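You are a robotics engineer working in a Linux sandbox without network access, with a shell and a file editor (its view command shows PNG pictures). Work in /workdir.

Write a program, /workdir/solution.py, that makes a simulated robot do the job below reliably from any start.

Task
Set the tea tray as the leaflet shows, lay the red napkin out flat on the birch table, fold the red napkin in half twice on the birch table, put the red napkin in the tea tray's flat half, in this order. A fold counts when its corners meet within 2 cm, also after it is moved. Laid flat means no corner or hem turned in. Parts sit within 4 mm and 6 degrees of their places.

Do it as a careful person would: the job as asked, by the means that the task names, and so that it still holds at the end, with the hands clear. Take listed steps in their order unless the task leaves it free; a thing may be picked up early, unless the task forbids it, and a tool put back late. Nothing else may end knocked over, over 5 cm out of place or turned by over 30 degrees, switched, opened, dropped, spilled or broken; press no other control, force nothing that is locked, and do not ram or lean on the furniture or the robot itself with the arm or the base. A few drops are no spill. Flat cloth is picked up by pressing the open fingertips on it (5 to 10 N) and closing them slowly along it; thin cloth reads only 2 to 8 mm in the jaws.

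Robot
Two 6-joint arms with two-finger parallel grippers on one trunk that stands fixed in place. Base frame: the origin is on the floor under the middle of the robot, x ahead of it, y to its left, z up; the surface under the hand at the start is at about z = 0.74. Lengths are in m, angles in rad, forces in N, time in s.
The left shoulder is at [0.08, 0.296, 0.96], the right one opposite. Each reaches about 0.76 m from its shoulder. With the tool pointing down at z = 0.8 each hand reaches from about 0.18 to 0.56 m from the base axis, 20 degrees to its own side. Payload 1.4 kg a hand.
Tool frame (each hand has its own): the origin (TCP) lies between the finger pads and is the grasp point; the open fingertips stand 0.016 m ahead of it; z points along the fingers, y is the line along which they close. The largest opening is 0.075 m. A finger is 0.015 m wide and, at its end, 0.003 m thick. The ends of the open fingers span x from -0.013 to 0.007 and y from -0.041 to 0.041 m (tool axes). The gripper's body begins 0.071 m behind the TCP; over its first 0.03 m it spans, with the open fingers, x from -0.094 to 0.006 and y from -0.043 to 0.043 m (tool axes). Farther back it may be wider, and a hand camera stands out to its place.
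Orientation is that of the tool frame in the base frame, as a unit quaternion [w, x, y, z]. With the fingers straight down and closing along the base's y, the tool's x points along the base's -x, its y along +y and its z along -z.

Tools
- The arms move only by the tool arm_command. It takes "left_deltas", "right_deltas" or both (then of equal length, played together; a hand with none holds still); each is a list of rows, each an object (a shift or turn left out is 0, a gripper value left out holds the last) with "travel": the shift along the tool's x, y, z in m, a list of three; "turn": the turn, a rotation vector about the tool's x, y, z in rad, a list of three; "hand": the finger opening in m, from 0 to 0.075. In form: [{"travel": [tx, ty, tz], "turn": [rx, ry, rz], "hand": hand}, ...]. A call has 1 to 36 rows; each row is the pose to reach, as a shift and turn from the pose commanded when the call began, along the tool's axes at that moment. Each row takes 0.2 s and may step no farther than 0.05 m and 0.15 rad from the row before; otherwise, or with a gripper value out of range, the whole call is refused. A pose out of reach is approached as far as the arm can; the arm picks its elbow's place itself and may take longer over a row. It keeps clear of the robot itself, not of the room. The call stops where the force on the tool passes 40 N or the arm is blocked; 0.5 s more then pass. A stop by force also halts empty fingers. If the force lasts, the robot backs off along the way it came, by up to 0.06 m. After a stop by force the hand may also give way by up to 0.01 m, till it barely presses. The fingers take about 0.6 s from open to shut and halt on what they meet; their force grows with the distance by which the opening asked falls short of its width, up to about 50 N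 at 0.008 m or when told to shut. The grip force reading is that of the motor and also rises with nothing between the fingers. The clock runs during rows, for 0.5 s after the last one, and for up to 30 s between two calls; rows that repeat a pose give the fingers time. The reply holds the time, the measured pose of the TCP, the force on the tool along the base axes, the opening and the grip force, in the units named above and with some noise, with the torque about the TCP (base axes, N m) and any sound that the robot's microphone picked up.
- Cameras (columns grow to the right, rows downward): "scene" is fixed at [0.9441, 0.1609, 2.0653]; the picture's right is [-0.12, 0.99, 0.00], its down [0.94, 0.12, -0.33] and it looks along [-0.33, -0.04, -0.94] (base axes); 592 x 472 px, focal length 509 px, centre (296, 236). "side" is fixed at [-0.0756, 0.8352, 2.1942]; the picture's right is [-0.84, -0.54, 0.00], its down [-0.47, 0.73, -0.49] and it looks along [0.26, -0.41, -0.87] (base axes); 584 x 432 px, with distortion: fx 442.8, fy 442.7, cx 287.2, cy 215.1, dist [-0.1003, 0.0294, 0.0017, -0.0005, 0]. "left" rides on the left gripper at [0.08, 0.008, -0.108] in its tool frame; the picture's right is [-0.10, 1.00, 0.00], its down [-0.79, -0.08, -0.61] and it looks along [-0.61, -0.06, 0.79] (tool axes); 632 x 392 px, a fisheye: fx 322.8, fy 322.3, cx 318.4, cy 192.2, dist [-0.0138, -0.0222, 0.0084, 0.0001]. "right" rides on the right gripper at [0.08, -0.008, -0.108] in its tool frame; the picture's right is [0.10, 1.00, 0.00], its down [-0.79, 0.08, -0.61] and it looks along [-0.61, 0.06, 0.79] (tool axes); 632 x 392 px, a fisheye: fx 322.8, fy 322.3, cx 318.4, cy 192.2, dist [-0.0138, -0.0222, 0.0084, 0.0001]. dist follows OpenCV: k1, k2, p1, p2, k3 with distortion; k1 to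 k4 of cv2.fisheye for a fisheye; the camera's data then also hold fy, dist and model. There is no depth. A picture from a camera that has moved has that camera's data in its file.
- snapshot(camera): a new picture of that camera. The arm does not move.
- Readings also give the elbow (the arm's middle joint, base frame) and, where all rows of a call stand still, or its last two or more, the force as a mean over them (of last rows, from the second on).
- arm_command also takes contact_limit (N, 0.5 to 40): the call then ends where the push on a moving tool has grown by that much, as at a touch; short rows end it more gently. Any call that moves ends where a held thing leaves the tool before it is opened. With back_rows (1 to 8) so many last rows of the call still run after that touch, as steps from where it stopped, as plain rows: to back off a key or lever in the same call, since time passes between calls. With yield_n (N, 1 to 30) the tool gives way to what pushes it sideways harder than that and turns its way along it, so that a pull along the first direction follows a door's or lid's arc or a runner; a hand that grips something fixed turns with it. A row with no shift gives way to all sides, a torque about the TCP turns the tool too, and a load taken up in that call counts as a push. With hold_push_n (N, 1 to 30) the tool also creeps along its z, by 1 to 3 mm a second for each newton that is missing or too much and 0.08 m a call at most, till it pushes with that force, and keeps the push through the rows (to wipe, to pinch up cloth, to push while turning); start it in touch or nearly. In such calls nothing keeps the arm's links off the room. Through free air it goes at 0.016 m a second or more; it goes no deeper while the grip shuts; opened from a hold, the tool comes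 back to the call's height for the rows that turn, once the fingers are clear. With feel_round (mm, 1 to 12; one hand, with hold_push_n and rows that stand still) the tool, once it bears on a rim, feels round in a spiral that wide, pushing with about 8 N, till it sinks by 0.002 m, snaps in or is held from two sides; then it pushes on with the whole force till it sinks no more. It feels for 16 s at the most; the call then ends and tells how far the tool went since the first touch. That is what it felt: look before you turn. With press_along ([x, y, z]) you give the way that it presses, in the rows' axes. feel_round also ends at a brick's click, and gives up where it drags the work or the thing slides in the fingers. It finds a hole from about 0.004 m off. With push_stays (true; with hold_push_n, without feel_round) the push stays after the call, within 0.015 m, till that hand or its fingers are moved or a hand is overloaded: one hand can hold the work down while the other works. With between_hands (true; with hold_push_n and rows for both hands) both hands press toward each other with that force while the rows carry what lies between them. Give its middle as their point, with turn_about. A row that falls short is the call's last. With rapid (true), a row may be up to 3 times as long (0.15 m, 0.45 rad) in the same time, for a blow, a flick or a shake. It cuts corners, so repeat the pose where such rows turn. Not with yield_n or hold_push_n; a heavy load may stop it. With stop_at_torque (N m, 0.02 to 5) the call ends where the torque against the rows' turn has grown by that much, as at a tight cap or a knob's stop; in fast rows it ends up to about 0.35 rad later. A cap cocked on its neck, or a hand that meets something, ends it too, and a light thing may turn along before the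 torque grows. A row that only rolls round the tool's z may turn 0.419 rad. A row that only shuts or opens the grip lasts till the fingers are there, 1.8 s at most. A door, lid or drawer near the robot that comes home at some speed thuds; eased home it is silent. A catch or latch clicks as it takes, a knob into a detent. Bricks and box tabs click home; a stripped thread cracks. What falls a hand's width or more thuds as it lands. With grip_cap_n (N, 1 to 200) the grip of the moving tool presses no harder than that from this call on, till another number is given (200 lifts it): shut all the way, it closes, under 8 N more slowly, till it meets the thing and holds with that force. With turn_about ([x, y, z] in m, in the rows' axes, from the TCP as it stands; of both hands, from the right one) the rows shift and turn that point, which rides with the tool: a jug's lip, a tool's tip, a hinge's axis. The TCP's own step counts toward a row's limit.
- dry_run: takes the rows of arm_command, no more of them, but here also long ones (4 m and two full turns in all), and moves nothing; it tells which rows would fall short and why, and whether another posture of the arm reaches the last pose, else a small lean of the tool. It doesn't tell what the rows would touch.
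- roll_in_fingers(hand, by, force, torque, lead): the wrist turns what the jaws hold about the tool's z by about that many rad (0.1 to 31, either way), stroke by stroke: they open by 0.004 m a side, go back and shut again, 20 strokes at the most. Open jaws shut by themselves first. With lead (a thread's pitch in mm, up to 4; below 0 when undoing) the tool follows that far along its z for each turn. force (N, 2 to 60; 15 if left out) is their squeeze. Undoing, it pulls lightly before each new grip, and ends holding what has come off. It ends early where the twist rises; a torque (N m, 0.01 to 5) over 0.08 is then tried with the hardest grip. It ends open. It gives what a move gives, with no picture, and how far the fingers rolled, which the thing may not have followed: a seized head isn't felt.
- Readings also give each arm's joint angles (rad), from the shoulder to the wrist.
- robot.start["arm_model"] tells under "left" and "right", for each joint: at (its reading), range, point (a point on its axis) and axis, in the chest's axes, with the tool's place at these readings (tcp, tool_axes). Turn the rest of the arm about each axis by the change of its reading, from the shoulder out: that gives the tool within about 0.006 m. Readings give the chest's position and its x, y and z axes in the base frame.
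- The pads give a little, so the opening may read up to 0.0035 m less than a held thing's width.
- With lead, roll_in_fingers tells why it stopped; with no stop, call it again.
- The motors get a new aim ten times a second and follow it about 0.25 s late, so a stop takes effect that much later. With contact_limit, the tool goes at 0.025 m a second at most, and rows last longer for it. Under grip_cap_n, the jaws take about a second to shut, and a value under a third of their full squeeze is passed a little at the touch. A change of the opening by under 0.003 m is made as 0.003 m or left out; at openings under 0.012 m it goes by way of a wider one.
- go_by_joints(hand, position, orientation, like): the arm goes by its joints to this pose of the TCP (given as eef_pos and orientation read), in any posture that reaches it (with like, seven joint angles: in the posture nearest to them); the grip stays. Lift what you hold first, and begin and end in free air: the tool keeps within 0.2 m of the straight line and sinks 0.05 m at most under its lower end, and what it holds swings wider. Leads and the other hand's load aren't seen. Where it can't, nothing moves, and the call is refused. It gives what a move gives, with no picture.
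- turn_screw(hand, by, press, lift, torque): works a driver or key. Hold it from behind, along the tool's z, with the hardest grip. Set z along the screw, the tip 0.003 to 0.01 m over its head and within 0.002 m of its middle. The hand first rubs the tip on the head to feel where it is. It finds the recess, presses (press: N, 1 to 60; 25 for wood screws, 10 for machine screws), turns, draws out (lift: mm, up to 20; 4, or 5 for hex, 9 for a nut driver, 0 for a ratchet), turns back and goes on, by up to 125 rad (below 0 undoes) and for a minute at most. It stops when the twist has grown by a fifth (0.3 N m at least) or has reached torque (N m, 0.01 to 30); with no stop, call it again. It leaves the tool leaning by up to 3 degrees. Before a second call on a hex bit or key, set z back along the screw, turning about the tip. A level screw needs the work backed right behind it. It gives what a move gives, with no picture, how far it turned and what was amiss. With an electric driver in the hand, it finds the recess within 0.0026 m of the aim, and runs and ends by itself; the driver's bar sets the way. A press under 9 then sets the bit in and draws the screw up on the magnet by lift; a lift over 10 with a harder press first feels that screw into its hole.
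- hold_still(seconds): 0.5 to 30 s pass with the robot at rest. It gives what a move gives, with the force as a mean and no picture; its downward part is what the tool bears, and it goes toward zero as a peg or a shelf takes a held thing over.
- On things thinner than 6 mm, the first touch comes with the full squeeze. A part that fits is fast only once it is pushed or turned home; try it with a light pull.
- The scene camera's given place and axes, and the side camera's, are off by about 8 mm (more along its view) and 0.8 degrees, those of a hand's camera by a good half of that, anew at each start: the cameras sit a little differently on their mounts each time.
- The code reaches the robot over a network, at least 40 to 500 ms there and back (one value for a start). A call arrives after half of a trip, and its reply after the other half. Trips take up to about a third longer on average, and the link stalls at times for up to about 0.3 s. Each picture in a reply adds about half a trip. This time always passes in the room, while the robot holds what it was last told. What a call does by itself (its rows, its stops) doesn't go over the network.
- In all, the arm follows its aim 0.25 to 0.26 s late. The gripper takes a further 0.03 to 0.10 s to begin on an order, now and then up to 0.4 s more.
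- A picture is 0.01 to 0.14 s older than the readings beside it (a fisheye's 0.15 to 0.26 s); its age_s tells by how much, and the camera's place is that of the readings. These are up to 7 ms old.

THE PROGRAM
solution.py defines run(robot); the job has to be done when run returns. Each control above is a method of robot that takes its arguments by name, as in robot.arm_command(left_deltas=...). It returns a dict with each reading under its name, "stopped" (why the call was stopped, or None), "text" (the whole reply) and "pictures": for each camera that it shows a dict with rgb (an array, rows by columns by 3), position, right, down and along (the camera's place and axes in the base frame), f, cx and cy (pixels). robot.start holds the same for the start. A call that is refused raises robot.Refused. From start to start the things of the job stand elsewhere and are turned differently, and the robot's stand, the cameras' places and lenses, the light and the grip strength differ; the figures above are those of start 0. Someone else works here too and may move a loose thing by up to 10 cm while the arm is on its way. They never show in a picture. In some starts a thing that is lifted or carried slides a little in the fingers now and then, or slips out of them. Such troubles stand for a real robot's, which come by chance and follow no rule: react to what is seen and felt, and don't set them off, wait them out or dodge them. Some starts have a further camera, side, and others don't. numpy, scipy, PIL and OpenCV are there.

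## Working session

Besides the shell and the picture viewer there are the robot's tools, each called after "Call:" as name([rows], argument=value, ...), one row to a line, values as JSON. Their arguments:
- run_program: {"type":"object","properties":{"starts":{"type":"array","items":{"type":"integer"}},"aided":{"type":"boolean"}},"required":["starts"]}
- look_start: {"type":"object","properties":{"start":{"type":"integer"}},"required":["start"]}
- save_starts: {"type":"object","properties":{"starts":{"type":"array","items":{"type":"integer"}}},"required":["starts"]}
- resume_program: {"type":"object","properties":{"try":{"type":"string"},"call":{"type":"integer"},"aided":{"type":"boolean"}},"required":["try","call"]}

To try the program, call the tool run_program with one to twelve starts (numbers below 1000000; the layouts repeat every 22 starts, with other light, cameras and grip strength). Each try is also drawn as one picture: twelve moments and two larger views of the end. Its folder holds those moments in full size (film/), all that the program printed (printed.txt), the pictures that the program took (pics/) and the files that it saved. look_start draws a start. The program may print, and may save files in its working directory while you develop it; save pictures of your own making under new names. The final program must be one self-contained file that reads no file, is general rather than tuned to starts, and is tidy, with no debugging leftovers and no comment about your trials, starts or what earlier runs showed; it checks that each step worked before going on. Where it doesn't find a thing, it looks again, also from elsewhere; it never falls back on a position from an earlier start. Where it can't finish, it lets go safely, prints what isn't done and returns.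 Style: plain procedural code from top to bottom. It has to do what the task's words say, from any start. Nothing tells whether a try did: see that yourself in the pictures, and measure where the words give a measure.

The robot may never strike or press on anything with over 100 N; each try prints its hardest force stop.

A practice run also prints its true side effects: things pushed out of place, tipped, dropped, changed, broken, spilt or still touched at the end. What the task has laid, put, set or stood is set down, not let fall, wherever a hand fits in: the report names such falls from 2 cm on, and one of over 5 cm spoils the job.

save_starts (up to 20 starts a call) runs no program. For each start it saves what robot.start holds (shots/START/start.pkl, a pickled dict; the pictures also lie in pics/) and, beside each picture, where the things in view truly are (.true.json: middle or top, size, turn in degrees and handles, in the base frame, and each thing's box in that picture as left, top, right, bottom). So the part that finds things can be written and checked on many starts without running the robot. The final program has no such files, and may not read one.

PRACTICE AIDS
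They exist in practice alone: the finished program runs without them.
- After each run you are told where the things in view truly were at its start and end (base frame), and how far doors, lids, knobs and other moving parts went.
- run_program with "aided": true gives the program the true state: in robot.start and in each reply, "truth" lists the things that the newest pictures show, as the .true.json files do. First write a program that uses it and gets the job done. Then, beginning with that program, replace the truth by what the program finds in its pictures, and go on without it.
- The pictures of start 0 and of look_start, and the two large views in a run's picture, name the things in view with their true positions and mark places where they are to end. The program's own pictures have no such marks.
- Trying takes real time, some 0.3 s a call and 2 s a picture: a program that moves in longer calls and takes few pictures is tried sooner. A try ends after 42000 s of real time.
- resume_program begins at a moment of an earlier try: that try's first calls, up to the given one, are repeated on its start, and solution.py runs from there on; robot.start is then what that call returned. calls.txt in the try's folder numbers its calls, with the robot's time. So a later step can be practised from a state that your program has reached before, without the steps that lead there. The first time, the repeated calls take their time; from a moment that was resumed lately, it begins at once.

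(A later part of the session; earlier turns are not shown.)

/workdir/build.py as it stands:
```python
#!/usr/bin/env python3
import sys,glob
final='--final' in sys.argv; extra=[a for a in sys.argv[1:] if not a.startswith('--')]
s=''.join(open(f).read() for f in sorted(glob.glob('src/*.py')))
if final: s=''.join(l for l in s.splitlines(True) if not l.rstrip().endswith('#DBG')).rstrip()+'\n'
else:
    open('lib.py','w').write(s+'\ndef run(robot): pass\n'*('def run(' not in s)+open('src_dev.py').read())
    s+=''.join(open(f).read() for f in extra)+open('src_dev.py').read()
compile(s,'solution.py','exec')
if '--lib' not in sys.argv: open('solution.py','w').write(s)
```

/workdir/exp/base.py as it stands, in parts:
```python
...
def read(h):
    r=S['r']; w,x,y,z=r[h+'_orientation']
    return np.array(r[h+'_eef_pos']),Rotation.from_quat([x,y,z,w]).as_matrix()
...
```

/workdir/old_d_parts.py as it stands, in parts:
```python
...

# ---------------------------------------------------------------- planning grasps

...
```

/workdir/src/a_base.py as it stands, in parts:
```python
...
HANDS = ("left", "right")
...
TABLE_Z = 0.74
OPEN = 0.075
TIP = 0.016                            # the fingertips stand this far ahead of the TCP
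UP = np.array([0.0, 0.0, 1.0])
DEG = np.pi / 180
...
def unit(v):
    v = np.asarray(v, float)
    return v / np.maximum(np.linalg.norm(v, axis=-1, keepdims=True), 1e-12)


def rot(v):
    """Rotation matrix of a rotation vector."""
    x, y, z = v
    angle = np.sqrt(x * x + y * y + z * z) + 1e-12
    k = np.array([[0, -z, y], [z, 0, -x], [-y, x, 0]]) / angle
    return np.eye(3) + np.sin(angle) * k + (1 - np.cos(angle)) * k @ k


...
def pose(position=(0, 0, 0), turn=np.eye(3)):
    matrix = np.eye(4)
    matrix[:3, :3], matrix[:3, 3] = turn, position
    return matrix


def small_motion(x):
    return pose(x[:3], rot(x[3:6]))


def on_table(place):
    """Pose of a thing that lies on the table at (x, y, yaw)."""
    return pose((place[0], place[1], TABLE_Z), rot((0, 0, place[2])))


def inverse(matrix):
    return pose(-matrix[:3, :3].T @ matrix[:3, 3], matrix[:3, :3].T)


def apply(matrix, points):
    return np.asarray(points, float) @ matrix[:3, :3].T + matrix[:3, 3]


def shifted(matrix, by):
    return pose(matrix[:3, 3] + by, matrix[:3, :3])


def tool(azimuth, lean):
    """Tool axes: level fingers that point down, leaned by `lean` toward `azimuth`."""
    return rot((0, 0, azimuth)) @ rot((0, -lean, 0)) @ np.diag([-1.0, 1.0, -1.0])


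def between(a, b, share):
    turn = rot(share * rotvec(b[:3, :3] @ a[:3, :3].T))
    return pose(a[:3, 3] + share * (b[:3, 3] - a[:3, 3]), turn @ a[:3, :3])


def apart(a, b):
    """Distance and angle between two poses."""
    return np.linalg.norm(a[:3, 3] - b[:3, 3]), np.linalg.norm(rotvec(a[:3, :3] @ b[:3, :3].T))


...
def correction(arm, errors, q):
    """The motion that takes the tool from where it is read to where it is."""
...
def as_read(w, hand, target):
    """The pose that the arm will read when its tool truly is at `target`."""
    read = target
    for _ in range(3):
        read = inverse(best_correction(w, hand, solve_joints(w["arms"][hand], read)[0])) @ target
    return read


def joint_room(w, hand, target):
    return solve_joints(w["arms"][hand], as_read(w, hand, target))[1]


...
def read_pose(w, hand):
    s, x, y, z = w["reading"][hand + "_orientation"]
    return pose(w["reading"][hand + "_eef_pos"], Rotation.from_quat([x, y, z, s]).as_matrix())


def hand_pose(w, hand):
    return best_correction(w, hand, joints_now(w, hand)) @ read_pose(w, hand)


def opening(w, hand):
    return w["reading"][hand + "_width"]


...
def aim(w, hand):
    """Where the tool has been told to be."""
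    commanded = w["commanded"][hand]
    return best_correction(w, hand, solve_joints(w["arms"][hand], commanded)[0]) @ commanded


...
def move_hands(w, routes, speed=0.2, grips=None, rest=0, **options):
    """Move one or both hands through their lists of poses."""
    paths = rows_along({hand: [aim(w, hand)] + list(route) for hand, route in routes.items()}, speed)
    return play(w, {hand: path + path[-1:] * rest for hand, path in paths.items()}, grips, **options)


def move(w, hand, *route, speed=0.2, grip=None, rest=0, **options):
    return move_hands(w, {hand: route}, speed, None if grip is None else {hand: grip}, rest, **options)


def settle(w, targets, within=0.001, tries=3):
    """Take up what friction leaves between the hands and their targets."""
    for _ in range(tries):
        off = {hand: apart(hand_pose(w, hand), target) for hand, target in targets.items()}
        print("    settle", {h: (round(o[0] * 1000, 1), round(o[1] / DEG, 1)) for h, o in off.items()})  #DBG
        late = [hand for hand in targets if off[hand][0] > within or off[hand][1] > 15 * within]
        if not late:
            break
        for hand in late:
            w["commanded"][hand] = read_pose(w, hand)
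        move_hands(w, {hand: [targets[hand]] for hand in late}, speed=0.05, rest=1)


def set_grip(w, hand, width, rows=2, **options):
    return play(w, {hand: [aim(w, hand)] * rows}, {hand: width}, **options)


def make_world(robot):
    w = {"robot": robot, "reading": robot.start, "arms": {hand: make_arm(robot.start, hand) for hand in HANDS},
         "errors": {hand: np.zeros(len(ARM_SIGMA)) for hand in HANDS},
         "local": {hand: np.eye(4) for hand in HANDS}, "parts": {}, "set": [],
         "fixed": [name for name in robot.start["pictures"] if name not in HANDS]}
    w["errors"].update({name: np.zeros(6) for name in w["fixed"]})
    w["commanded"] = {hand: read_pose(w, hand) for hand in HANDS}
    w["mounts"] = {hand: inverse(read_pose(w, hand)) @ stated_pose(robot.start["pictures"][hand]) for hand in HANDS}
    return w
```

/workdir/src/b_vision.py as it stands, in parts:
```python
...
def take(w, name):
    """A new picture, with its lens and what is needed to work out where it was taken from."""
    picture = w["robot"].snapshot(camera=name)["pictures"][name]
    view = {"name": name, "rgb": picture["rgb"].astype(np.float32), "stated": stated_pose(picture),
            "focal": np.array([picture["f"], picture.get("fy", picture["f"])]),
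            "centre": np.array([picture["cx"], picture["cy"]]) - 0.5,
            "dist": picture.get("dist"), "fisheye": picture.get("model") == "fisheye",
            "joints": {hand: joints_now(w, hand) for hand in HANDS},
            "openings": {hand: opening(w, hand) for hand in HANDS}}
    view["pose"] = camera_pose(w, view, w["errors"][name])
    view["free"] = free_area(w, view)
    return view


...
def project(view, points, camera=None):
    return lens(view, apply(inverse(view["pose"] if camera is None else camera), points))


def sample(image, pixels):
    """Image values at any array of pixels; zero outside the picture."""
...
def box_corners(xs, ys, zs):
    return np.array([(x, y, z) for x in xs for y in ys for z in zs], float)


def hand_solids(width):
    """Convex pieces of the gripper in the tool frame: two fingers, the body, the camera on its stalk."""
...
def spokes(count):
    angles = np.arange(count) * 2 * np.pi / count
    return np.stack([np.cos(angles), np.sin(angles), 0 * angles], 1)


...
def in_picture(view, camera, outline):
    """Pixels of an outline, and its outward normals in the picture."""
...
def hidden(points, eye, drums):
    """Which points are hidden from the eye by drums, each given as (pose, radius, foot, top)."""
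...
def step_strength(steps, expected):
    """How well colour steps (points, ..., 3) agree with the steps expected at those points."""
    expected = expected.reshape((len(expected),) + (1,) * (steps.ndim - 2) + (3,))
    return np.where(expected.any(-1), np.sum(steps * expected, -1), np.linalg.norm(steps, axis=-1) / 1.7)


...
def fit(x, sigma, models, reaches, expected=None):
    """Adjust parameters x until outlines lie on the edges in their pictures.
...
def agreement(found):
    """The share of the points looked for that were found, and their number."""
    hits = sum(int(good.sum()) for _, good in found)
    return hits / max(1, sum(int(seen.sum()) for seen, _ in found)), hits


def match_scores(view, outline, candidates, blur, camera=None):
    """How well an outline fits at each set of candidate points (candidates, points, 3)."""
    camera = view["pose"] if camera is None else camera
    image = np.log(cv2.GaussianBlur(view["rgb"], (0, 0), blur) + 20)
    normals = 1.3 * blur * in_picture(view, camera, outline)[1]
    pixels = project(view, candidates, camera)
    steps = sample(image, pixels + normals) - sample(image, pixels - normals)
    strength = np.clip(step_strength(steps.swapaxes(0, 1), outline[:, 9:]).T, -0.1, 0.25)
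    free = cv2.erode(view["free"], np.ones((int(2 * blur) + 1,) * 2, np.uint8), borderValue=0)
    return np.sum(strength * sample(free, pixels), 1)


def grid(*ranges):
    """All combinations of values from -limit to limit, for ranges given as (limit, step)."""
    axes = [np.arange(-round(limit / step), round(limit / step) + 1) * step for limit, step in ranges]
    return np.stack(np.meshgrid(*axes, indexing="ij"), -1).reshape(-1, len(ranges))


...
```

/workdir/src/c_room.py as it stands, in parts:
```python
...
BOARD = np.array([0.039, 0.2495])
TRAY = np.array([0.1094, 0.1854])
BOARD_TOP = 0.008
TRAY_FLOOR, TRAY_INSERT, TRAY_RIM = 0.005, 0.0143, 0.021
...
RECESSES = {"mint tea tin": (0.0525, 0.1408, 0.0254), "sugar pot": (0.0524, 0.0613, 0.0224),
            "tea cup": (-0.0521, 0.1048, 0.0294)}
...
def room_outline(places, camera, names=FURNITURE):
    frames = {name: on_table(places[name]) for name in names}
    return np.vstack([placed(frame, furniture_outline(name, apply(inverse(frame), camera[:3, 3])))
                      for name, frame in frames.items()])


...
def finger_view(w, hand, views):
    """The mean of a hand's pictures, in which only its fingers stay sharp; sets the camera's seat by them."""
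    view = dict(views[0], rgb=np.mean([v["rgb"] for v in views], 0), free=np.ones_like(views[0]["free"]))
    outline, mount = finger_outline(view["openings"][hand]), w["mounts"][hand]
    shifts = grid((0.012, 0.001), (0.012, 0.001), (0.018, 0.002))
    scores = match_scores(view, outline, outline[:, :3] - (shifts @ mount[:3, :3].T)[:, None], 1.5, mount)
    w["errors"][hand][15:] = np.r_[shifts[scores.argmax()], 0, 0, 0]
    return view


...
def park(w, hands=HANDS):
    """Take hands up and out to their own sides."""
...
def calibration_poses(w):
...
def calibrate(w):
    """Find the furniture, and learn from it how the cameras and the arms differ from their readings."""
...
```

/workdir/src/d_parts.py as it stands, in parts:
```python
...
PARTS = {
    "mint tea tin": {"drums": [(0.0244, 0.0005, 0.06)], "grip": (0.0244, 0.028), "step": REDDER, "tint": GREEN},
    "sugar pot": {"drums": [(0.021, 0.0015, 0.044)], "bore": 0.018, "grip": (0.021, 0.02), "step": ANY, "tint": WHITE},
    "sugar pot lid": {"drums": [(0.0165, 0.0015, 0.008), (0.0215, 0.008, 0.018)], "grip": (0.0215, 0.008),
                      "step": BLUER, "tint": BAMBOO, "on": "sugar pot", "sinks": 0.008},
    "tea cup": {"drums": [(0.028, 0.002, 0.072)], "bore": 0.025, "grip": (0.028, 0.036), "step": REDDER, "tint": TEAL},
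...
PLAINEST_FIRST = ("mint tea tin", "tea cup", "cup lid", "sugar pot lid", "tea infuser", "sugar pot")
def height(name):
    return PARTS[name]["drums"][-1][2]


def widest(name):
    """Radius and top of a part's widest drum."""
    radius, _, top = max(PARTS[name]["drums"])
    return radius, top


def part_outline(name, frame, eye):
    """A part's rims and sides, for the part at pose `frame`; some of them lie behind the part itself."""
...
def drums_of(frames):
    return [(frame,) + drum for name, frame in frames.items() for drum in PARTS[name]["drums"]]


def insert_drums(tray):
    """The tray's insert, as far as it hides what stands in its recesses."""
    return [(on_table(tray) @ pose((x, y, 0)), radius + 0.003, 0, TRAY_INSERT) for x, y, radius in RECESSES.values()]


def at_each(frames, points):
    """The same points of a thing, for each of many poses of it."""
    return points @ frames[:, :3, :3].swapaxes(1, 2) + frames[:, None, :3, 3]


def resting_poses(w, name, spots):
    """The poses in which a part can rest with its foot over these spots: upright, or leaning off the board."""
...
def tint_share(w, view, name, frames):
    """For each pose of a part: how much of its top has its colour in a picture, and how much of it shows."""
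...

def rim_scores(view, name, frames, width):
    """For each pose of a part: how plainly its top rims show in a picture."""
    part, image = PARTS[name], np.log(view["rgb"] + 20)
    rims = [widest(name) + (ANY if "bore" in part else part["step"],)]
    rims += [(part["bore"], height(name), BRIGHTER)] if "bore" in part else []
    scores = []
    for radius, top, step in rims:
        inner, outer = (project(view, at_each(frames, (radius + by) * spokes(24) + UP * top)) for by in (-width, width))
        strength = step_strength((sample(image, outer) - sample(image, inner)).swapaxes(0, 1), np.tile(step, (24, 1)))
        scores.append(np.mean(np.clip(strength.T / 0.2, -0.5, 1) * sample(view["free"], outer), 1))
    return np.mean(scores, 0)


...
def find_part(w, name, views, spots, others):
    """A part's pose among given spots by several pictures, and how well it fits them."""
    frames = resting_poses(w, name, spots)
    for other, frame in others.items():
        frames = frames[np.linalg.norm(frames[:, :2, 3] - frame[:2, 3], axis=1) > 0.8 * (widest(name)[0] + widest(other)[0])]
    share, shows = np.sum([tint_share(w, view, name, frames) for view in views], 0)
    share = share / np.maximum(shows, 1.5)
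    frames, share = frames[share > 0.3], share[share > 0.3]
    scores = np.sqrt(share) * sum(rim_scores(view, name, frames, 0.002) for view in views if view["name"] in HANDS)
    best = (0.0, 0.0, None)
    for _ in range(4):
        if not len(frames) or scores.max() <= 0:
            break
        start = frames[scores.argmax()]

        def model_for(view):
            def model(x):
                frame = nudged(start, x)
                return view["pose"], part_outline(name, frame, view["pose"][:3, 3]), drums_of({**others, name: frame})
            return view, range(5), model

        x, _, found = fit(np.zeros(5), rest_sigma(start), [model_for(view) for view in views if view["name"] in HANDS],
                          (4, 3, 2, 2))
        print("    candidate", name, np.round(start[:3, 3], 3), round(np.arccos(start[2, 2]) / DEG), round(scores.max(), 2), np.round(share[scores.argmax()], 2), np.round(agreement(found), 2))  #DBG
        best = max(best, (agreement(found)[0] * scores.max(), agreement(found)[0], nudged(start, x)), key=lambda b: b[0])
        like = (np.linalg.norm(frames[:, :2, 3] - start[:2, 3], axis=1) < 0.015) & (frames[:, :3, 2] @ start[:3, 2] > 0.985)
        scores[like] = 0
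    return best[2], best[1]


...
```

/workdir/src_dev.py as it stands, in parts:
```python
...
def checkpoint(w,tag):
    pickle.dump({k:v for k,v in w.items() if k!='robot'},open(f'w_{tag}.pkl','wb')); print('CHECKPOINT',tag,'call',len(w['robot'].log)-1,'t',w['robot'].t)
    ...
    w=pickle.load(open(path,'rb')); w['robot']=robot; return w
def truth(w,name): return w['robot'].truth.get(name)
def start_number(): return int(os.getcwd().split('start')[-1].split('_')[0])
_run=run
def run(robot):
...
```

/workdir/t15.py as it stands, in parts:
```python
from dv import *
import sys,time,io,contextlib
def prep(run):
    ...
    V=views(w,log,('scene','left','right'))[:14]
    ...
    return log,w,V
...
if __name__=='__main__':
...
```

```bash
cd /workdir && sed -i 's/best = max(best, (agreement(found)\[0\] \* scores.max(), /best = max(best, (agreement(found)[0] ** 2 * scores.max(), /; s/^                          (4, 3, 2, 2))/                          (6, 4, 3, 2, 2))/' src/d_parts.py && ./build.py --lib && (python3 t15.py 010_start{3,4,6,7,9} > o1.txt & python3 t15.py 010_start{12,15} 008_start{0,2,7,18} > o2.txt; wait; cat o1.txt o2.txt | cut -c1-220)
```

```text
010_start3 missing [] 4.8 s
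010_start4 missing [] 4.7 s
010_start6 missing [] 4.3 s
010_start7 missing [] 4.6 s
   sugar pot lid [-0.9 -2.8 -5. ] 0 19 ['0 2.04 0.95 [  0.52 107.  ]', '20 1.28 0.95 [  0.61 143.  ]', '0 1.11 0.67 [  0.53 108.  ]', '39 0.98 0.82 [  0.38 112.  ]']
010_start9 missing [] 4.6 s
010_start12 missing [] 4.8 s
   tea cup [ 1.4  4.6 -1. ] 13 14 ['11 1.07 0.89 [  0.67 138.  ]', '0 1.05 0.94 [ 0.33 68.  ]', '0 0.75 0.35 [ 0.22 86.  ]', '0 0.73 0.46 [ 0.2 80. ]']
   sugar pot lid [-1.  -2.2 -0.5] 17 21 ['0 1.96 0.96 [  0.49 102.  ]', '18 1.84 0.95 [  0.63 132.  ]', '18 1.31 0.68 [ 0.37 79.  ]', '0 1.12 0.61 [ 0.37 77.  ]']
010_start15 missing [] 4.6 s
   mint tea tin [-0.5 -5.7 -0.1] 0 0 ['0 1.95 0.96 [  0.9 242. ]', '0 0.7 0.49 [ 0.22 58.  ]', '0 0.6 0.65 [ 0.15 39.  ]', '0 0.48 0.58 [ 0.16 42.  ]']
   tea cup [ 0.6 -3.  -0. ] 0 0 ['0 1.54 0.9 [  0.64 163.  ]', '0 0.68 0.59 [ 0.15 39.  ]', '0 0.57 0.31 [ 0.22 80.  ]', '0 0.56 0.6 [ 0.1 26. ]']
   cup lid [-0.5 -5.3 -0.1] 0 0 ['0 1.73 0.88 [  0.59 153.  ]', '28 1.45 0.9 [ 0.29 74.  ]', '39 0.79 0.87 [ 0.18 47.  ]', '0 0.72 0.47 [0.05 3.  ]']
   sugar pot lid [-1.5 -6.9 -0.1] 0 0 ['0 2.03 0.85 [  0.66 138.  ]', '0 0.95 0.47 [ 0.31 66.  ]', '0 0.87 0.5 [ 0.36 57.  ]', '0 0.82 0.47 [ 0.28 57.  ]']
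   tea infuser [ 0.5 -4.  -0.1] 0 0 ['0 1.51 1.0 [  0.73 172.  ]', '0 1.01 0.81 [ 0.23 86.  ]', '0 0.99 0.85 [ 0.21 71.  ]', '0 0.94 0.86 [  0.29 109.  ]']
   sugar pot [-0.8 -6.5 -0.1] 0 0 ['0 2.32 1.0 [  0.63 225.  ]', '0 1.12 0.85 [ 0.28 96.  ]', '0 1.01 0.76 [ 0.27 98.  ]', '0 0.98 0.68 [ 0.22 79.  ]']
008_start0 missing [] 4.3 s
   mint tea tin [-0.3 -2.5 -0. ] 0 0 ['0 1.32 0.94 [  0.75 136.  ]', '0 0.43 0.45 [ 0.18 35.  ]', '0 0.42 0.64 [ 0.24 40.  ]', '0 0.4 0.74 [ 0.23 39.  ]']
   sugar pot lid [-0.8 -3.8 -0. ] 0 0 ['0 1.38 0.98 [  0.8 104. ]', '39 0.82 0.88 [ 0.4 58. ]', '0 0.78 0.5 [ 0.38 60.  ]', '0 0.71 0.59 [ 0.34 44.  ]']
   sugar pot [-0.  -3.1 -0. ] 0 0 ['0 2.27 0.98 [  0.84 274.  ]', '0 0.89 0.87 [ 0.27 79.  ]', '0 0.84 0.95 [ 0.27 91.  ]', '0 0.71 0.99 [ 0.26 77.  ]']
008_start2 missing [] 4.6 s
   sugar pot lid [-0.7 -2.6 -0. ] 0 0 ['0 1.21 0.91 [ 0.7 93. ]', '37 0.9 0.85 [ 0.39 55.  ]', '0 0.78 0.32 [ 0.26 49.  ]', '0 0.73 0.53 [ 0.29 61.  ]']
008_start7 missing [] 4.6 s
   tea cup [ 0.6  3.8 -0. ] 0 0 ['0 1.61 0.89 [  0.57 146.  ]', '0 0.9 0.72 [ 0.25 67.  ]', '0 0.82 0.45 [ 0.19 78.  ]', '0 0.62 0.48 [ 0.2 54. ]']
   sugar pot lid [-1.8 -1.  -5. ] 0 19 ['0 1.44 0.94 [ 0.47 55.  ]', '0 0.9 0.54 [ 0.49 66.  ]', '0 0.8 0.55 [ 0.25 54.  ]', '0 0.76 0.56 [ 0.44 55.  ]']
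008_start18 missing [] 4.6 s
```

```bash
cd /workdir && python3 - <<'EOF'
s=open('src/b_vision.py').read()
old=s[s.index('def match_scores'):s.index('def grid(')]
new='''def match_scores(view, outline, candidates, blur, camera=None):
    """How well an outline fits at each set of candidate points (candidates, points, 3)."""
    camera = view["pose"] if camera is None else camera
    if blur not in view["blurred"]:
        view["blurred"][blur] = np.log(cv2.GaussianBlur(view["rgb"], (0, 0), blur) + 20)
    normals = 1.3 * blur * in_picture(view, camera, outline)[1]
    pixels = project(view, candidates, camera)
    steps = sample(view["blurred"][blur], pixels + normals) - sample(view["blurred"][blur], pixels - normals)
    strength = np.clip(step_strength(steps.swapaxes(0, 1), outline[:, 9:]).T, -0.1, 0.25)
    free = cv2.erode(view["free"], np.ones((int(2 * blur) + 1,) * 2, np.uint8), borderValue=0)
    return np.sum(strength * sample(free, pixels), 1)


'''
s=s.replace(old,new)
s=s.replace('''"fisheye": picture.get("model") == "fisheye",''','''"fisheye": picture.get("model") == "fisheye", "blurred": {},''')
open('src/b_vision.py','w').write(s)
s=open('src/c_room.py').read()
s=s.replace('''free=np.ones_like(views[0]["free"]))''','''free=np.ones_like(views[0]["free"]), blurred={})''')
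open('src/c_room.py','w').write(s)

s=open('src/d_parts.py').read()
s=s[:s.index('def rim_scores')]+'''def outline_scores(view, name, frames, drums):
    """For each pose of a part: how well its outline fits a picture."""
    eye, scores = view["pose"][:3, 3], np.zeros(len(frames))
    rays = frames[:, :3, 3] - eye
    groups = np.unique(np.round(np.c_[unit(rays) / 0.15, frames[:, :2, 2] / 0.12]), axis=0, return_inverse=True)[1].ravel()
    blur = 2.0 if np.linalg.norm(rays[0]) < 0.22 else 1.3
    for group in range(groups.max() + 1):
        members = np.flatnonzero(groups == group)
        middle = frames[members[len(members) // 2]]
        outline = part_outline(name, middle, eye)
        outline = outline[~hidden(outline[:, :3], eye, drums + drums_of({name: middle}))]
        if len(outline):
            scores[members] = match_scores(view, outline, at_each(frames[members], apply(inverse(middle), outline[:, :3])), blur)
    return scores


def nudged(frame, x):
    return frame @ small_motion(np.r_[x, 0])


def best_pose(w, name, views, frames, sigma=None):
    """The pose near one of `frames` in which a part best fits the pictures, and how well it does (0 to 1)."""
    share, shows = np.sum([tint_share(w, view, name, frames) for view in views], 0)
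    share = share / np.maximum(shows, 0.4 * len(views))
    frames, share, best = frames[share > 0.25], share[share > 0.25], (0.0, 0.0, None)
    if not len(frames):
        return None, 0.0
    views = [view for view in views if view["name"] in HANDS]
    drums = drums_of({other: frame for other, frame in w["parts"].items() if other != name})
    drums += insert_drums(w["places"]["tray"])
    scores = np.sqrt(share) * sum(outline_scores(view, name, frames, drums) for view in views)
    plainest = scores.max()
    while scores.max() > max(0.6 * plainest, 0):
        start = frames[scores.argmax()]

        def model_for(view):
            def model(x):
                frame = nudged(start, x)
                return view["pose"], part_outline(name, frame, view["pose"][:3, 3]), drums + drums_of({name: frame})
            return view, range(5), model

        tilt = (3 if start[2, 2] < np.cos(4 * DEG) else 0.6) * DEG
        x, _, found = fit(np.zeros(5), np.array(sigma or (0.003, 0.003, 0.0015, tilt, tilt)),
                          [model_for(view) for view in views], (5, 4, 3, 2, 2))
        print("    candidate", name, np.round(start[:3, 3], 3), round(np.arccos(start[2, 2]) / DEG), round(scores.max(), 1), np.round(share[scores.argmax()], 2), np.round(agreement(found), 2), np.round(x * 1000, 1))  #DBG
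        best = max(best, (agreement(found)[0] * scores.max(), agreement(found)[0], nudged(start, x)), key=lambda b: b[0])
        like = np.linalg.norm(frames[:, :3, 3] - start[:3, 3], axis=1) < 0.015
        scores[like & (frames[:, :3, 2] @ start[:3, 2] > 0.985)] = 0
        plainest *= 1.12
    return best[2], best[1]


def free_poses(w, name, spots):
    """The resting poses of a part over these spots that no other part is in the way of."""
    frames = resting_poses(w, name, spots)
    for other, frame in w["parts"].items():
        if other != name:
            gaps = np.linalg.norm(frames[:, :2, 3] - frame[:2, 3], axis=1)
            frames = frames[gaps > 0.8 * (widest(name)[0] + widest(other)[0])]
    return frames


def find_parts(w, views):
    """Find the parts that aren't set yet. Returns the names of those that weren't found."""
    spots = grid((0.22, 0.003), (0.45, 0.003), (0, 1)) + (-0.18, 0.15, 0)
    spots = apply(on_table(w["places"]["table"]), spots)[:, :2]
    w["parts"] = {name: w["parts"][name] for name in w["set"]}
    for name in PLAINEST_FIRST:
        if name not in w["set"]:
            frame, share = best_pose(w, name, views, free_poses(w, name, spots))
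            if share > 0.35:
                w["parts"][name] = frame
    return [name for name in PARTS if name not in w["parts"]]


def move_tray(w, place):
    """Note a new place of the tray, and of the parts that are set in it."""
    motion = on_table(place) @ inverse(on_table(w["places"]["tray"]))
    w["parts"].update({name: motion @ w["parts"][name] for name in w["set"]})
    w["places"]["tray"] = place


def look(w, hand):
    """A picture of a hand's camera; the furniture in it corrects the hand's pose and the tray's place."""
    view = take(w, hand)
    held = w["held"].get(hand)

    def model_for(names):
        def model(x):
            camera, places = view["pose"] @ small_motion(x[:6]), dict(w["places"], tray=w["places"]["tray"] + x[6:])
            frames = dict(w["parts"])
            if held:
                frames[held[0]] = camera @ inverse(view["pose"]) @ unseen @ held[1]
            return camera, room_outline(places, camera, names), [(f, r + 0.002, a, b) for f, r, a, b in drums_of(frames)]
        return view, range(9), model

    unseen = correction(w["arms"][hand], w["errors"][hand], view["joints"][hand]) @ read_pose(w, hand)
    sigma = np.r_[[0.003] * 3, [0.008] * 3, 0.0015, 0.0015, 0.008]
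    x, _, found = fit(np.zeros(9), sigma, [model_for(["tray"]), model_for(["table", "board"])], (12, 9, 7, 5, 3, 2, 2))
    print("  look", len(w["robot"].log) - 1, np.round([agreement([one]) for one in found], 2).ravel(), np.round(x * 1000, 1))  #DBG
    camera = view["pose"] @ small_motion(x[:6])
    w["local"][hand] = camera @ inverse(view["pose"])
    move_tray(w, w["places"]["tray"] + x[6:])
    return dict(view, pose=camera, tray=agreement(found[:1]))


def see_standing(w, view, name, within):
    """Find a loose part again near its last place. True if it is there."""
    spots = w["parts"][name][:2, 3] + grid((within, 0.0012), (within, 0.0012))
    frame, share = best_pose(w, name, [view], free_poses(w, name, spots))
    if share > 0.35:
        w["parts"][name] = frame
    return share > 0.35


def see_held(w, view):
    """Find how the part in a hand sits between its fingers. True if it could be made out."""
    hand = view["name"]
    name, held = w["held"][hand]
    tip = hand_pose(w, hand)
    slips = grid((0.01, 0.00125), (0.01, 0.00125), (21 * DEG, 3 * DEG))
    frames = np.array([tip @ pose((x, 0, z + 0.01), rot((0, pitch, 0))) @ pose((0, 0, -0.01)) @ held for x, z, pitch in slips])
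    frame, share = best_pose(w, name, [view], frames, (0.002, 0.001, 0.002, 0.7 * DEG, 3 * DEG))
    if share > 0.3:
        w["held"][hand] = name, inverse(tip) @ frame
    return share > 0.3
'''
o=open('old_d_parts.py').read()
s+='\n\n'+o[o.index('# ---------------------------------------------------------------- planning grasps'):]
open('src/d_parts.py','w').write(s)
EOF
sed -i 's/"parts": {}, "set": \[\],/"parts": {}, "set": [], "held": {},/' src/a_base.py
./build.py --lib && sed -i 's/w\[.set.\]=\[\]$/w["set"]=[]; w["held"]={}/' t15.py && (python3 t15.py 010_start{3,4,6,7,9} > o1.txt & python3 t15.py 010_start{12,15} 008_start{0,2,7,18} > o2.txt; wait; cat o1.txt o2.txt | cut -c1-45)
cat > t16.py <<'EOF'
from t15 import *
log,w,V=prep('009_start2')
for i,e in enumerate(log):
    if i>32 and e[0]=='snapshot':
        j=max(k for k in range(i) if 'left_eef_pos' in log[k][2]); print(i,e[1]['camera'],np.round(log[j][2]['left_eef_pos'],3),log[j][2]['left_width'],end=' | ')
EOF
python3 t16.py
```

```text
010_start3 missing [] 5.7 s
010_start4 missing [] 6.1 s
010_start6 missing [] 6.2 s
010_start7 missing [] 6.3 s
   tea cup [ 0.6  2.3 -0.7] 0 0 ['0 49.6 0.84
   sugar pot lid [-0.6 -2.  -1.4] 19 19 ['20 
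010_start9 missing [] 5.4 s
   tea cup [ 1.1  2.3 -0.5] 0 0 ['0 47.6 0.86
010_start12 missing [] 6.0 s
   tea cup [ 1.7  4.9 -1.4] 12 14 ['11 44.0 0
   sugar pot lid [-1.  -2.  -0.4] 17 21 ['18 
010_start15 missing [] 5.7 s
   mint tea tin [-0.4 -5.7 -0.8] 0 0 ['0 63.0
   tea cup [ 0.7 -2.6 -0.4] 0 0 ['0 51.4 0.87
   cup lid [-0.3 -5.  -1.2] 0 0 ['0 36.1 0.88
   sugar pot lid [-1.4 -7.1 -0.9] 0 0 ['0 44.
   tea infuser [ 0.6 -3.9 -0.4] 0 0 ['0 42.1 
   sugar pot [-0.7 -6.4 -0.5] 0 0 ['0 46.0 1.
008_start0 missing [] 5.7 s
   mint tea tin [-0.2 -2.4 -1.2] 0 0 ['0 35.3
   sugar pot lid [-0.8 -3.9 -0.2] 0 0 ['0 27.
   sugar pot [ 0.1 -3.2 -0.6] 1 0 ['0 45.4 0.
008_start2 missing [] 5.5 s
   sugar pot lid [-0.6 -2.7 -0.9] 0 0 ['0 23.
008_start7 missing [] 6.4 s
   tea cup [ 0.9  4.3 -0.8] 0 0 ['0 49.9 0.85
008_start18 missing [] 5.9 s
33 left [0.303 0.261 0.852] 0.075 | 35 left [0.303 0.262 0.797] 0.0689 | 42 left [0.304 0.262 0.82 ] 0.0473 | 45 right [0.36  0.13  0.934] 0.0468 | 46 left [0.36  0.13  0.934] 0.0468 | 53 left [0.3   0.198 0.848] 0.0748 | 55 left [0.3  0.19 0.79] 0.0616 | 61 left [0.302 0.186 0.815] 0.0409 | 64 right [0.359 0.128 0.938] 0.0409 | 65 left [0.359 0.128 0.938] 0.0409 | 72 left [0.274 0.119 0.838] 0.075 | 74 left [0.271 0.118 0.78 ] 0.0627 | 81 left [0.269 0.12  0.809] 0.0 | 84 right [0.356 0.122 0.938] 0.0 | 85 left [0.356 0.122 0.938] 0.0 | 92 left [0.285 0.531 0.868] 0.075 | 94 left [0.285 0.54  0.809] 0.075 | 100 left [0.294 0.545 0.833] 0.0546 | 103 right [0.361 0.131 0.937] 0.0546 | 104 left [0.361 0.131 0.937] 0.0546 | 111 left [0.287 0.445 0.874] 0.0745 | 113 left [0.296 0.453 0.795] 0.0745 | 120 left [0.311 0.463 0.811] 0.0532 | 123 right [0.353 0.127 0.93 ] 0.0518 | 124 left [0.353 0.127 0.93 ] 0.0518 | 131 left [0.277 0.35  0.846] 0.075 |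 133 left [0.274 0.355 0.786] 0.0358 | 140 left [0.283 0.358 0.812] 0.0171 | 143 right [0.359 0.124 0.94 ] 0.0171 | 144 left [0.359 0.124 0.94 ] 0.0171 | 
```

```bash
cd /workdir && python3 - <<'EOF'
s=open('src/a_base.py').read()
old=s[s.index('def settle('):s.index('def set_grip(')]
new='''def come_to_rest(w):
    """Wait till the soft joints have stopped creeping."""
    for _ in range(5):
        before = [read_pose(w, hand) for hand in HANDS]
        w["reading"] = w["robot"].hold_still(seconds=0.5)
        if max(apart(a, read_pose(w, hand))[0] for a, hand in zip(before, HANDS)) < 0.0003:
            break


def settle(w, targets, within=0.001, tries=3):
    """Take up what friction leaves between the hands and their targets."""
    for attempt in range(tries + 1):
        come_to_rest(w)
        off = {hand: apart(hand_pose(w, hand), target) for hand, target in targets.items()}
        print("    settle", {h: (round(float(o[0]) * 1000, 1), round(float(o[1]) / DEG, 1)) for h, o in off.items()})  #DBG
        late = [hand for hand in targets if off[hand][0] > within or off[hand][1] > 20 * within]
        if not late or attempt == tries:
            break
        for hand in late:
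            w["commanded"][hand] = read_pose(w, hand)
        move_hands(w, {hand: [targets[hand]] for hand in late}, speed=0.04)


'''
s=s.replace(old,new); open('src/a_base.py','w').write(s)

s=open('src/d_parts.py').read()
s=s[:s.index('def look(w, hand):')]+'''def look(w, hand):
    """A picture of a hand's camera; the furniture in it corrects the hand's pose and the tray's place."""
    view, start = take(w, hand), on_table(w["places"]["tray"])
    tip = inverse(w["mounts"][hand] @ small_motion(w["errors"][hand][15:]))

    def model_for(names):
        def model(x):
            camera, places = view["pose"] @ small_motion(x[:6]), dict(w["places"], tray=w["places"]["tray"] + x[6:])
            frames = dict(w["parts"])
            frames.update({name: on_table(places["tray"]) @ inverse(start) @ frames[name] for name in w["set"]})
            outlines = [part_outline(name, frames[name], camera[:3, 3]) for name in w["set"] if "tray" in names]
            if hand in w["held"]:
                frames[w["held"][hand][0]] = camera @ tip @ w["held"][hand][1]
            drums = [(frame, radius + 0.002 * (name not in w["set"]), foot, top)
                     for name, frame in frames.items() for radius, foot, top in PARTS[name]["drums"]]
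            drums += [drum for name, drum in zip(RECESSES, insert_drums(places["tray"])) if name in w["set"]]
            return camera, np.vstack([room_outline(places, camera, names)] + outlines), drums
        return view, range(9), model

    sigma = np.r_[[0.003] * 3, [0.008] * 3, 0.001, 0.001, 0.005]
    x, _, found = fit(np.zeros(9), sigma, [model_for(["tray"]), model_for(["table", "board"])], (12, 9, 7, 5, 3, 2, 2))
    print("  look", len(w["robot"].log) - 1, np.round([agreement([one]) for one in found], 2).ravel(), np.round(x * 1000, 1))  #DBG
    camera = view["pose"] @ small_motion(x[:6])
    w["local"][hand] = camera @ inverse(view["pose"])
    move_tray(w, w["places"]["tray"] + x[6:])
    return dict(view, pose=camera, tray=agreement(found[:1])[0])


def near_poses(frame, shifts, tilts=((0, 0),)):
    return np.array([shifted(nudged(frame, np.r_[0, 0, 0, tilt]), shift) for tilt in tilts for shift in shifts])


def see_loose(w, view, name, within):
    """Find a loose part again near its last place. True if it is there."""
    shifts = grid((within, 0.0012), (within, 0.0012), (0, 1))
    frames = np.vstack([free_poses(w, name, w["parts"][name][:2, 3] + shifts[:, :2]), near_poses(w["parts"][name], shifts)])
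    frame, share = best_pose(w, name, [view], frames)
    if share > 0.35:
        w["parts"][name] = frame
    return share > 0.35


def see_held(w, view):
    """Find how the part in a hand sits between its fingers. True if it could be made out."""
    hand = view["name"]
    name, held = w["held"][hand]
    tip = hand_pose(w, hand)
    slips = grid((0.01, 0.00125), (0.01, 0.00125), (21 * DEG, 3 * DEG))
    frames = np.array([tip @ pose((x, 0, z + 0.01), rot((0, pitch, 0))) @ pose((0, 0, -0.01)) @ held for x, z, pitch in slips])
    frame, share = best_pose(w, name, [view], frames, (0.002, 0.0007, 0.002, 0.5 * DEG, 3 * DEG))
    if share > 0.3:
        w["held"][hand] = name, inverse(tip) @ frame
        w["parts"][name] = frame
        print("    held", np.round(w["held"][hand][1][:3, 3] * 1000, 1), np.round(w["held"][hand][1][:2, 2] / DEG, 1))  #DBG
    return share > 0.3


def goal_of(w, name):
    """Where a part belongs, and how deep it goes in."""
    if name in RECESSES:
        return on_table(w["places"]["tray"]) @ pose(RECESSES[name][:2] + (TRAY_FLOOR,)), TRAY_INSERT - TRAY_FLOOR
    below, sinks = PARTS[name]["on"], PARTS[name]["sinks"]
    return pose(apply(w["parts"][below], UP * (height(below) - sinks))), sinks


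def see_seated(w, view, name):
    """Find a part that was let go at its place. True if it sits there; if it is perched, its pose is noted."""
    goal, _ = goal_of(w, name)
    tilts = np.vstack([(0, 0), 8 * DEG * spokes(6)[:, :2], 17 * DEG * spokes(8)[:, :2]])
    frames = near_poses(goal, grid((0.006, 0.0015), (0.006, 0.0015), (0.006, 0.003)) + 0.006 * UP, tilts)
    frame, share = best_pose(w, name, [view], frames)
    if share < 0.3:
        del w["parts"][name]
        return False
    off = frame[:3, 3] - goal[:3, 3]
    print("    seated?", np.round(off * 1000, 1), round(np.arccos(frame[2, 2]) / DEG, 1))  #DBG
    seated = np.linalg.norm(off[:2]) < 0.004 and off[2] < 0.0035 and frame[2, 2] > np.cos(4.5 * DEG)
    w["parts"][name] = shifted(goal, np.r_[off[:2], 0] * min(1, 0.0014 / np.linalg.norm(off[:2]))) if seated else frame
    return seated


# ---------------------------------------------------------------- planning grasps

PLATE = (0.178, 0.8, 0.895)                # the robot's own plate: front, underside, top
TRAVEL_Z = 0.89


def hand_points(width):
    """Points on the fingers, the gripper's body, its camera and the wrist, in the tool frame."""
    camera = box_corners((0.074, 0.102), (-0.023, 0.023), (-0.104, -0.132))
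    stalk = box_corners((0.0, 0.08), (-0.012, 0.012), (-0.11, -0.13))
    wrist = box_corners((-0.08, -0.005), (-0.035, 0.035), (-0.1, -0.2))
    shares = np.linspace(0, 0.5, 3)[:, None, None, None]
    points = np.vstack([(solid[:, None] * shares + solid[None] * (1 - shares)).reshape(-1, 3)
                        for solid in hand_solids(width) + [camera, stalk, wrist]])
    return np.unique(points.round(4), axis=0)


def clearance(w, points, but=()):
    """How far points keep from the table, the board, the tray, the robot's plate and the parts."""
    tray, board = (apply(inverse(on_table(w["places"][name])), points) for name in ("tray", "board"))
    gaps = [points[:, 2] - TABLE_Z,
            np.maximum(np.max(np.abs(board[:, :2]) - BOARD, 1), board[:, 2] - BOARD_TOP),
            np.maximum(np.max(np.abs(tray[:, :2]) - TRAY, 1), tray[:, 2] - TRAY_RIM),
            np.maximum(points[:, 0] - PLATE[0], np.maximum(PLATE[1] - points[:, 2], points[:, 2] - PLATE[2])) - 0.005]
    for name, frame in w["parts"].items():
        if name not in but:
            local = apply(inverse(frame), points)
            gaps.append(np.maximum(np.hypot(local[:, 0], local[:, 1]) - widest(name)[0], local[:, 2] - height(name)))
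    return np.min(gaps)


def facing(frame, azimuth):
    """A round part's pose, turned about its own axis so that its x axis points toward `azimuth`."""
    side = unit(np.cross(frame[:3, 2], (np.cos(azimuth), np.sin(azimuth), 0)))
    return pose(frame[:3, 3], np.c_[np.cross(side, frame[:3, 2]), side, frame[:3, 2]])


def grip_of(name, lean):
    """The tool's pose in a part's frame when it holds the part at this lean."""
    axes = tool(0, lean)
    on_axis = np.array([0.0005 + 0.003 * np.clip(lean / (35 * DEG), 0, 1), 0, TIP - 0.004 * np.sin(lean)])
    lowest = (0.007 - on_axis[0]) * np.sin(lean) + (TIP - on_axis[2]) * np.cos(lean)
    return pose(UP * (PARTS[name]["grip"][1] + lowest) - axes @ on_axis, axes)


def wide_for(name):
    return min(OPEN, 2 * PARTS[name]["grip"][0] + 0.02)


def rise_for(name):
    """How far the hand goes up from a part for its fingers to be well clear of it."""
    return height(name) - PARTS[name]["grip"][1] + 0.02


def best_azimuth(w, hand, name, frame, grip, rise, but):
    """The side from which to hold a part at `frame`, and a mark for it: below 0 it can't be done."""
    radial = np.arctan2(*(frame[:3, 3] - w["arms"][hand]["base"])[1::-1])
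    points, best = hand_points(wide_for(name)), (-np.inf, 0.0)
    for turn in np.array([0, 15, -15, 30, -30, 45, -45, 60, -60, 75, -75, 90, -90]) * DEG:
        targets = [facing(frame, radial + turn) @ pose(UP * up) @ grip for up in (0, rise)]
        room = min(joint_room(w, hand, target) for target in targets)
        gap = min(clearance(w, apply(target, points), but) for target in targets)
        mark = min(1.0, room / 0.15, (gap - 0.002) / 0.009) - 0.12 * abs(turn)
        best = max(best, (mark, radial + turn))
        if best[0] >= 1 - 0.12 * abs(turn):
            break
    return best


def stack_of(name):
    """A part and those that it comes to lie on."""
    return [name] + (stack_of(PARTS[name]["on"]) if "on" in PARTS[name] else [])


def plan_move(w, hand, name):
    """The lean and the azimuth with which a part is best taken, so that it can be set down as well."""
    plans, (goal, depth) = [], goal_of(w, name)
    for lean in np.arange(0, 56, 5) * DEG:
        grip = grip_of(name, lean)
        taking, azimuth = best_azimuth(w, hand, name, w["parts"][name], grip, rise_for(name), [name])
        setting, _ = best_azimuth(w, hand, name, goal, grip, depth + 0.02, stack_of(name))
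        plans.append((min(taking, setting) + 0.1 * max(taking, setting) - 0.2 * abs(lean - 15 * DEG), lean, azimuth))
    print("  plan", name, np.round(max(plans)[0], 2), np.round(np.array(max(plans)[1:]) / DEG))  #DBG
    return max(plans)[1:]


def low_route(w, hand, target):
    """Poses that carry the held part to the tool pose `target`: round or over the others, and no higher than needed."""
    name, held = w["held"][hand]
    body = np.vstack([radius * spokes(12) + UP * z for radius, foot, top in PARTS[name]["drums"] for z in (foot, top)])
    points, here, routes = np.vstack([hand_points(opening(w, hand)), apply(held, body)]), aim(w, hand), []
    for detour in grid((0.08, 0.08), (0.08, 0.08), (0, 1)):
        route = [shifted(between(here, target, share), detour * np.sin(share * np.pi)) for share in np.linspace(0, 1, 21)]
        levels = np.full(len(route), min(here[2, 3], target[2, 3]))
        for index, step in enumerate(route):
            while levels[index] < 1.0 and clearance(w, apply(step, points) + UP * (levels[index] - step[2, 3]), [name]) < 0.012:
                levels[index] += 0.006
        levels = np.max([np.pad(levels, 1)[first:first + len(route)] for first in range(3)], 0)
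        route = [shifted(step, UP * (level - step[2, 3])) for step, level in zip(route, levels)]
        stuck = min(joint_room(w, hand, step) for step in route[2:-2:2]) < 0.03
        routes.append((np.mean(levels) + 0.08 * np.linalg.norm(detour) + stuck, route + [target]))
    return min(routes, key=lambda entry: entry[0])[1]


# ---------------------------------------------------------------- setting the tray

def travel(w, hand, target, grip=None):
    """Go up over all that stands on the table, across, and down to a pose."""
    corners = [shifted(end, UP * max(0, TRAVEL_Z - end[2, 3])) for end in (aim(w, hand), target)]
    for index, corner in enumerate(corners):
        while joint_room(w, hand, corners[index]) < 0.03 and apart(corner, corners[index])[0] < 0.1:
            corners[index] = corners[index] @ pose((0, 0, -0.01))
    return move(w, hand, *corners, target, grip=grip)


def holds(w, hand):
    return abs(opening(w, hand) + 0.001 - 2 * PARTS[w["held"][hand][0]]["grip"][0]) < 0.005


def let_go(w, hand):
    """Open the fingers and draw the hand up from the part that it held."""
    name, _ = w["held"].pop(hand)
    set_grip(w, hand, wide_for(name))
    move(w, hand, shifted(aim(w, hand), UP * rise_for(name)), speed=0.08)


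def pick(w, hand, name):
    """Take a loose part and lift it a little. True if it is in the hand."""
    lean, azimuth = plan_move(w, hand, name)
    grip = grip_of(name, lean)

    def above(gap):
        return facing(w["parts"][name], azimuth) @ pose(UP * gap) @ grip

    travel(w, hand, above(rise_for(name) + 0.015), grip=OPEN)
    come_to_rest(w)
    if not see_loose(w, look(w, hand), name, 0.02):
        return False
    lean, azimuth = plan_move(w, hand, name)
    grip = grip_of(name, lean)
    for gap in (rise_for(name) - 0.012, 0.008):
        move(w, hand, above(max(gap, rise_for(name) - 0.012)), speed=0.08, grip=wide_for(name))
        move(w, hand, above(gap), speed=0.04, contact_limit=15)
        settle(w, {hand: above(gap)}, 0.002, 1)
        if not see_loose(w, look(w, hand), name, 0.01):
            return False
    move(w, hand, above(0), speed=0.04, contact_limit=15)
    settle(w, {hand: above(0)}, 0.0012, 2)
    set_grip(w, hand, 0, grip_cap_n=30)
    w["held"][hand] = name, inverse(grip)
    print("  gripped", opening(w, hand), truth(w, name))  #DBG
    if holds(w, hand):
        w["commanded"][hand] = read_pose(w, hand)
        upright = pose(apply(hand_pose(w, hand), inverse(grip)[:3, 3]) + 0.015 * UP, rot((0, 0, azimuth))) @ grip
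        move(w, hand, shifted(aim(w, hand), 0.01 * UP), upright, speed=0.06)
        come_to_rest(w)
    if holds(w, hand):
        see_held(w, look(w, hand))
        return True
    let_go(w, hand)
    return False


def place(w, hand):
    """Set the held part in its place. True if it is seen to sit there."""
    name, held = w["held"][hand]
    goal, depth = goal_of(w, name)
    _, azimuth = best_azimuth(w, hand, name, goal, inverse(held), depth + 0.02, stack_of(name))

    def above(gap):
        return shifted(facing(goal_of(w, name)[0], azimuth), UP * gap) @ inverse(w["held"][hand][1])

    move(w, hand, *low_route(w, hand, above(depth + 0.016)), speed=0.12)
    for attempt in range(4):
        for gap in (0.016, 0.005, 0.005, 0.005):
            if not holds(w, hand):
                break
            move(w, hand, above(depth + gap), speed=0.04)
            settle(w, {hand: above(depth + gap)}, 0.003 if gap > 0.01 else 0.0008, 2)
            see_held(w, look(w, hand))
            off = (hand_pose(w, hand) @ w["held"][hand][1] @ inverse(goal_of(w, name)[0]))
            off = w["parts"][name][:3, 3] - goal_of(w, name)[0][:3, 3]
            print("  over", np.round(off * 1000, 1), round(np.arccos(w["parts"][name][2, 2]) / DEG, 1), truth(w, name))  #DBG
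            if gap < 0.01 and np.linalg.norm(off[:2]) < 0.0012 and w["parts"][name][2, 2] > np.cos(2 * DEG):
                break
        if not holds(w, hand):
            break
        move(w, hand, above(-0.002), speed=0.03, contact_limit=10, rest=1)
        left = (hand_pose(w, hand) @ w["held"][hand][1])[2, 3] - goal_of(w, name)[0][2, 3]
        print("  down", round(left * 1000, 1), w["reading"]["stopped"], w["reading"][hand + "_ft_force"])  #DBG
        if left < 0.0035:
            break
        move(w, hand, shifted(hand_pose(w, hand), UP * (depth - left + 0.01)), speed=0.04)
    dropped = not holds(w, hand)
    let_go(w, hand)
    come_to_rest(w)
    return not dropped and see_seated(w, look(w, hand), name)


def survey(w):
    """Look over the board and find the loose parts anew."""
    park(w)
    views = [take(w, w["fixed"][0])]
    for target in calibration_poses(w)["left"][:3]:
        move(w, "left", target, rest=3)
        views.append(look(w, "left"))
    return find_parts(w, views)


def set_tray(w, views):
    find_parts(w, views)
    for name in PARTS:
        for _ in range(4):
            print("==", name, w["reading"]["t"])  #DBG
            if name not in w["parts"]:
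                survey(w)
            elif not pick(w, "left", name):
                del w["parts"][name]
            elif place(w, "left"):
                w["set"].append(name)
                print("  SET", truth(w, name))  #DBG
                break
        else:
            raise RuntimeError("the " + name + " could not be set in its place")
'''
open('src/d_parts.py','w').write(s)
s=open('src_dev.py').read()
s=s.replace("def truth(w,name): return w['robot'].truth.get(name)","def truth(w,name):\n    t=w['robot'].truth.get(name)\n    return t and ((t['centre'],t['tilt']) if name in PARTS else t)")
open('src_dev.py','w').write(s)
EOF
cat > exp/p2.py <<'EOF'
def run(robot):
    w=make_world(robot)
    views=calibrate(w)
    checkpoint(w,'cal')
    try: set_tray(w,views)
    except RuntimeError as e: print(e)
    park(w)
    checkpoint(w,'set')
EOF
./build.py exp/p2.py && cat > t17.py <<'EOF'
from t15 import *
log,w,V=prep('010_start6'); find_parts(w,V[1:4]+V[:1])
for n in PARTS:
    t=time.time(); lean,az=plan_move(w,'left',n); g=grip_of(n,lean); goal,depth=goal_of(w,n)
    T=facing(w['parts'][n],az)@pose(UP*.015)@g
    w['commanded']['left']=as_read(w,'left',T); w['held']['left']=n,inverse(g); w['reading']['left_width']=2*PARTS[n]['grip'][0]
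    _,a2=best_azimuth(w,'left',n,goal,g,depth+.02,stack_of(n))
    r=low_route(w,'left',shifted(facing(goal,a2),UP*(depth+.016))@g)
    print(round(time.time()-t,1),round(a2/DEG),np.round([(p@inverse(g))[2,3]-.74 for p in r],2))
    w['parts'][n]=goal
EOF
python3 t17.py | grep -v cand
```

```text
  plan mint tea tin 1.01 [40.  1.]
1.0 16 [0.04 0.04 0.04 0.04 0.04 0.04 0.04 0.04 0.04 0.04 0.04 0.04 0.04 0.04 0.04 0.04 0.04 0.04 0.04 0.04 0.04 0.03]
  plan sugar pot 0.27 [ 30. -15.]
1.0 9 [0.02 0.02 0.02 0.02 0.03 0.03 0.03 0.03 0.03 0.03 0.03 0.03 0.03 0.03 0.03 0.03 0.03 0.03 0.03 0.03 0.03 0.03]
  plan sugar pot lid 0.35 [  35. -125.]
1.3 9 [0.03 0.03 0.03 0.02 0.02 0.02 0.02 0.04 0.04 0.04 0.04 0.04 0.04 0.04 0.04 0.04 0.04 0.06 0.06 0.06 0.06 0.07]
  plan tea cup 1.1 [15. 38.]
0.6 15 [0.02 0.02 0.02 0.02 0.02 0.02 0.04 0.04 0.04 0.04 0.04 0.04 0.04 0.04 0.04 0.04 0.04 0.04 0.04 0.04 0.04 0.03]
  plan tea infuser 1.08 [20. 27.]
0.8 15 [0.02 0.02 0.02 0.02 0.02 0.02 0.02 0.02 0.02 0.02 0.02 0.02 0.02 0.02 0.02 0.04 0.09 0.09 0.09 0.09 0.09 0.09]
  plan cup lid 1.04 [15. 28.]
1.0 15 [0.02 0.02 0.02 0.02 0.02 0.02 0.02 0.02 0.02 0.02 0.03 0.04 0.04 0.04 0.04 0.04 0.1  0.1  0.1  0.1  0.1  0.11]
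```

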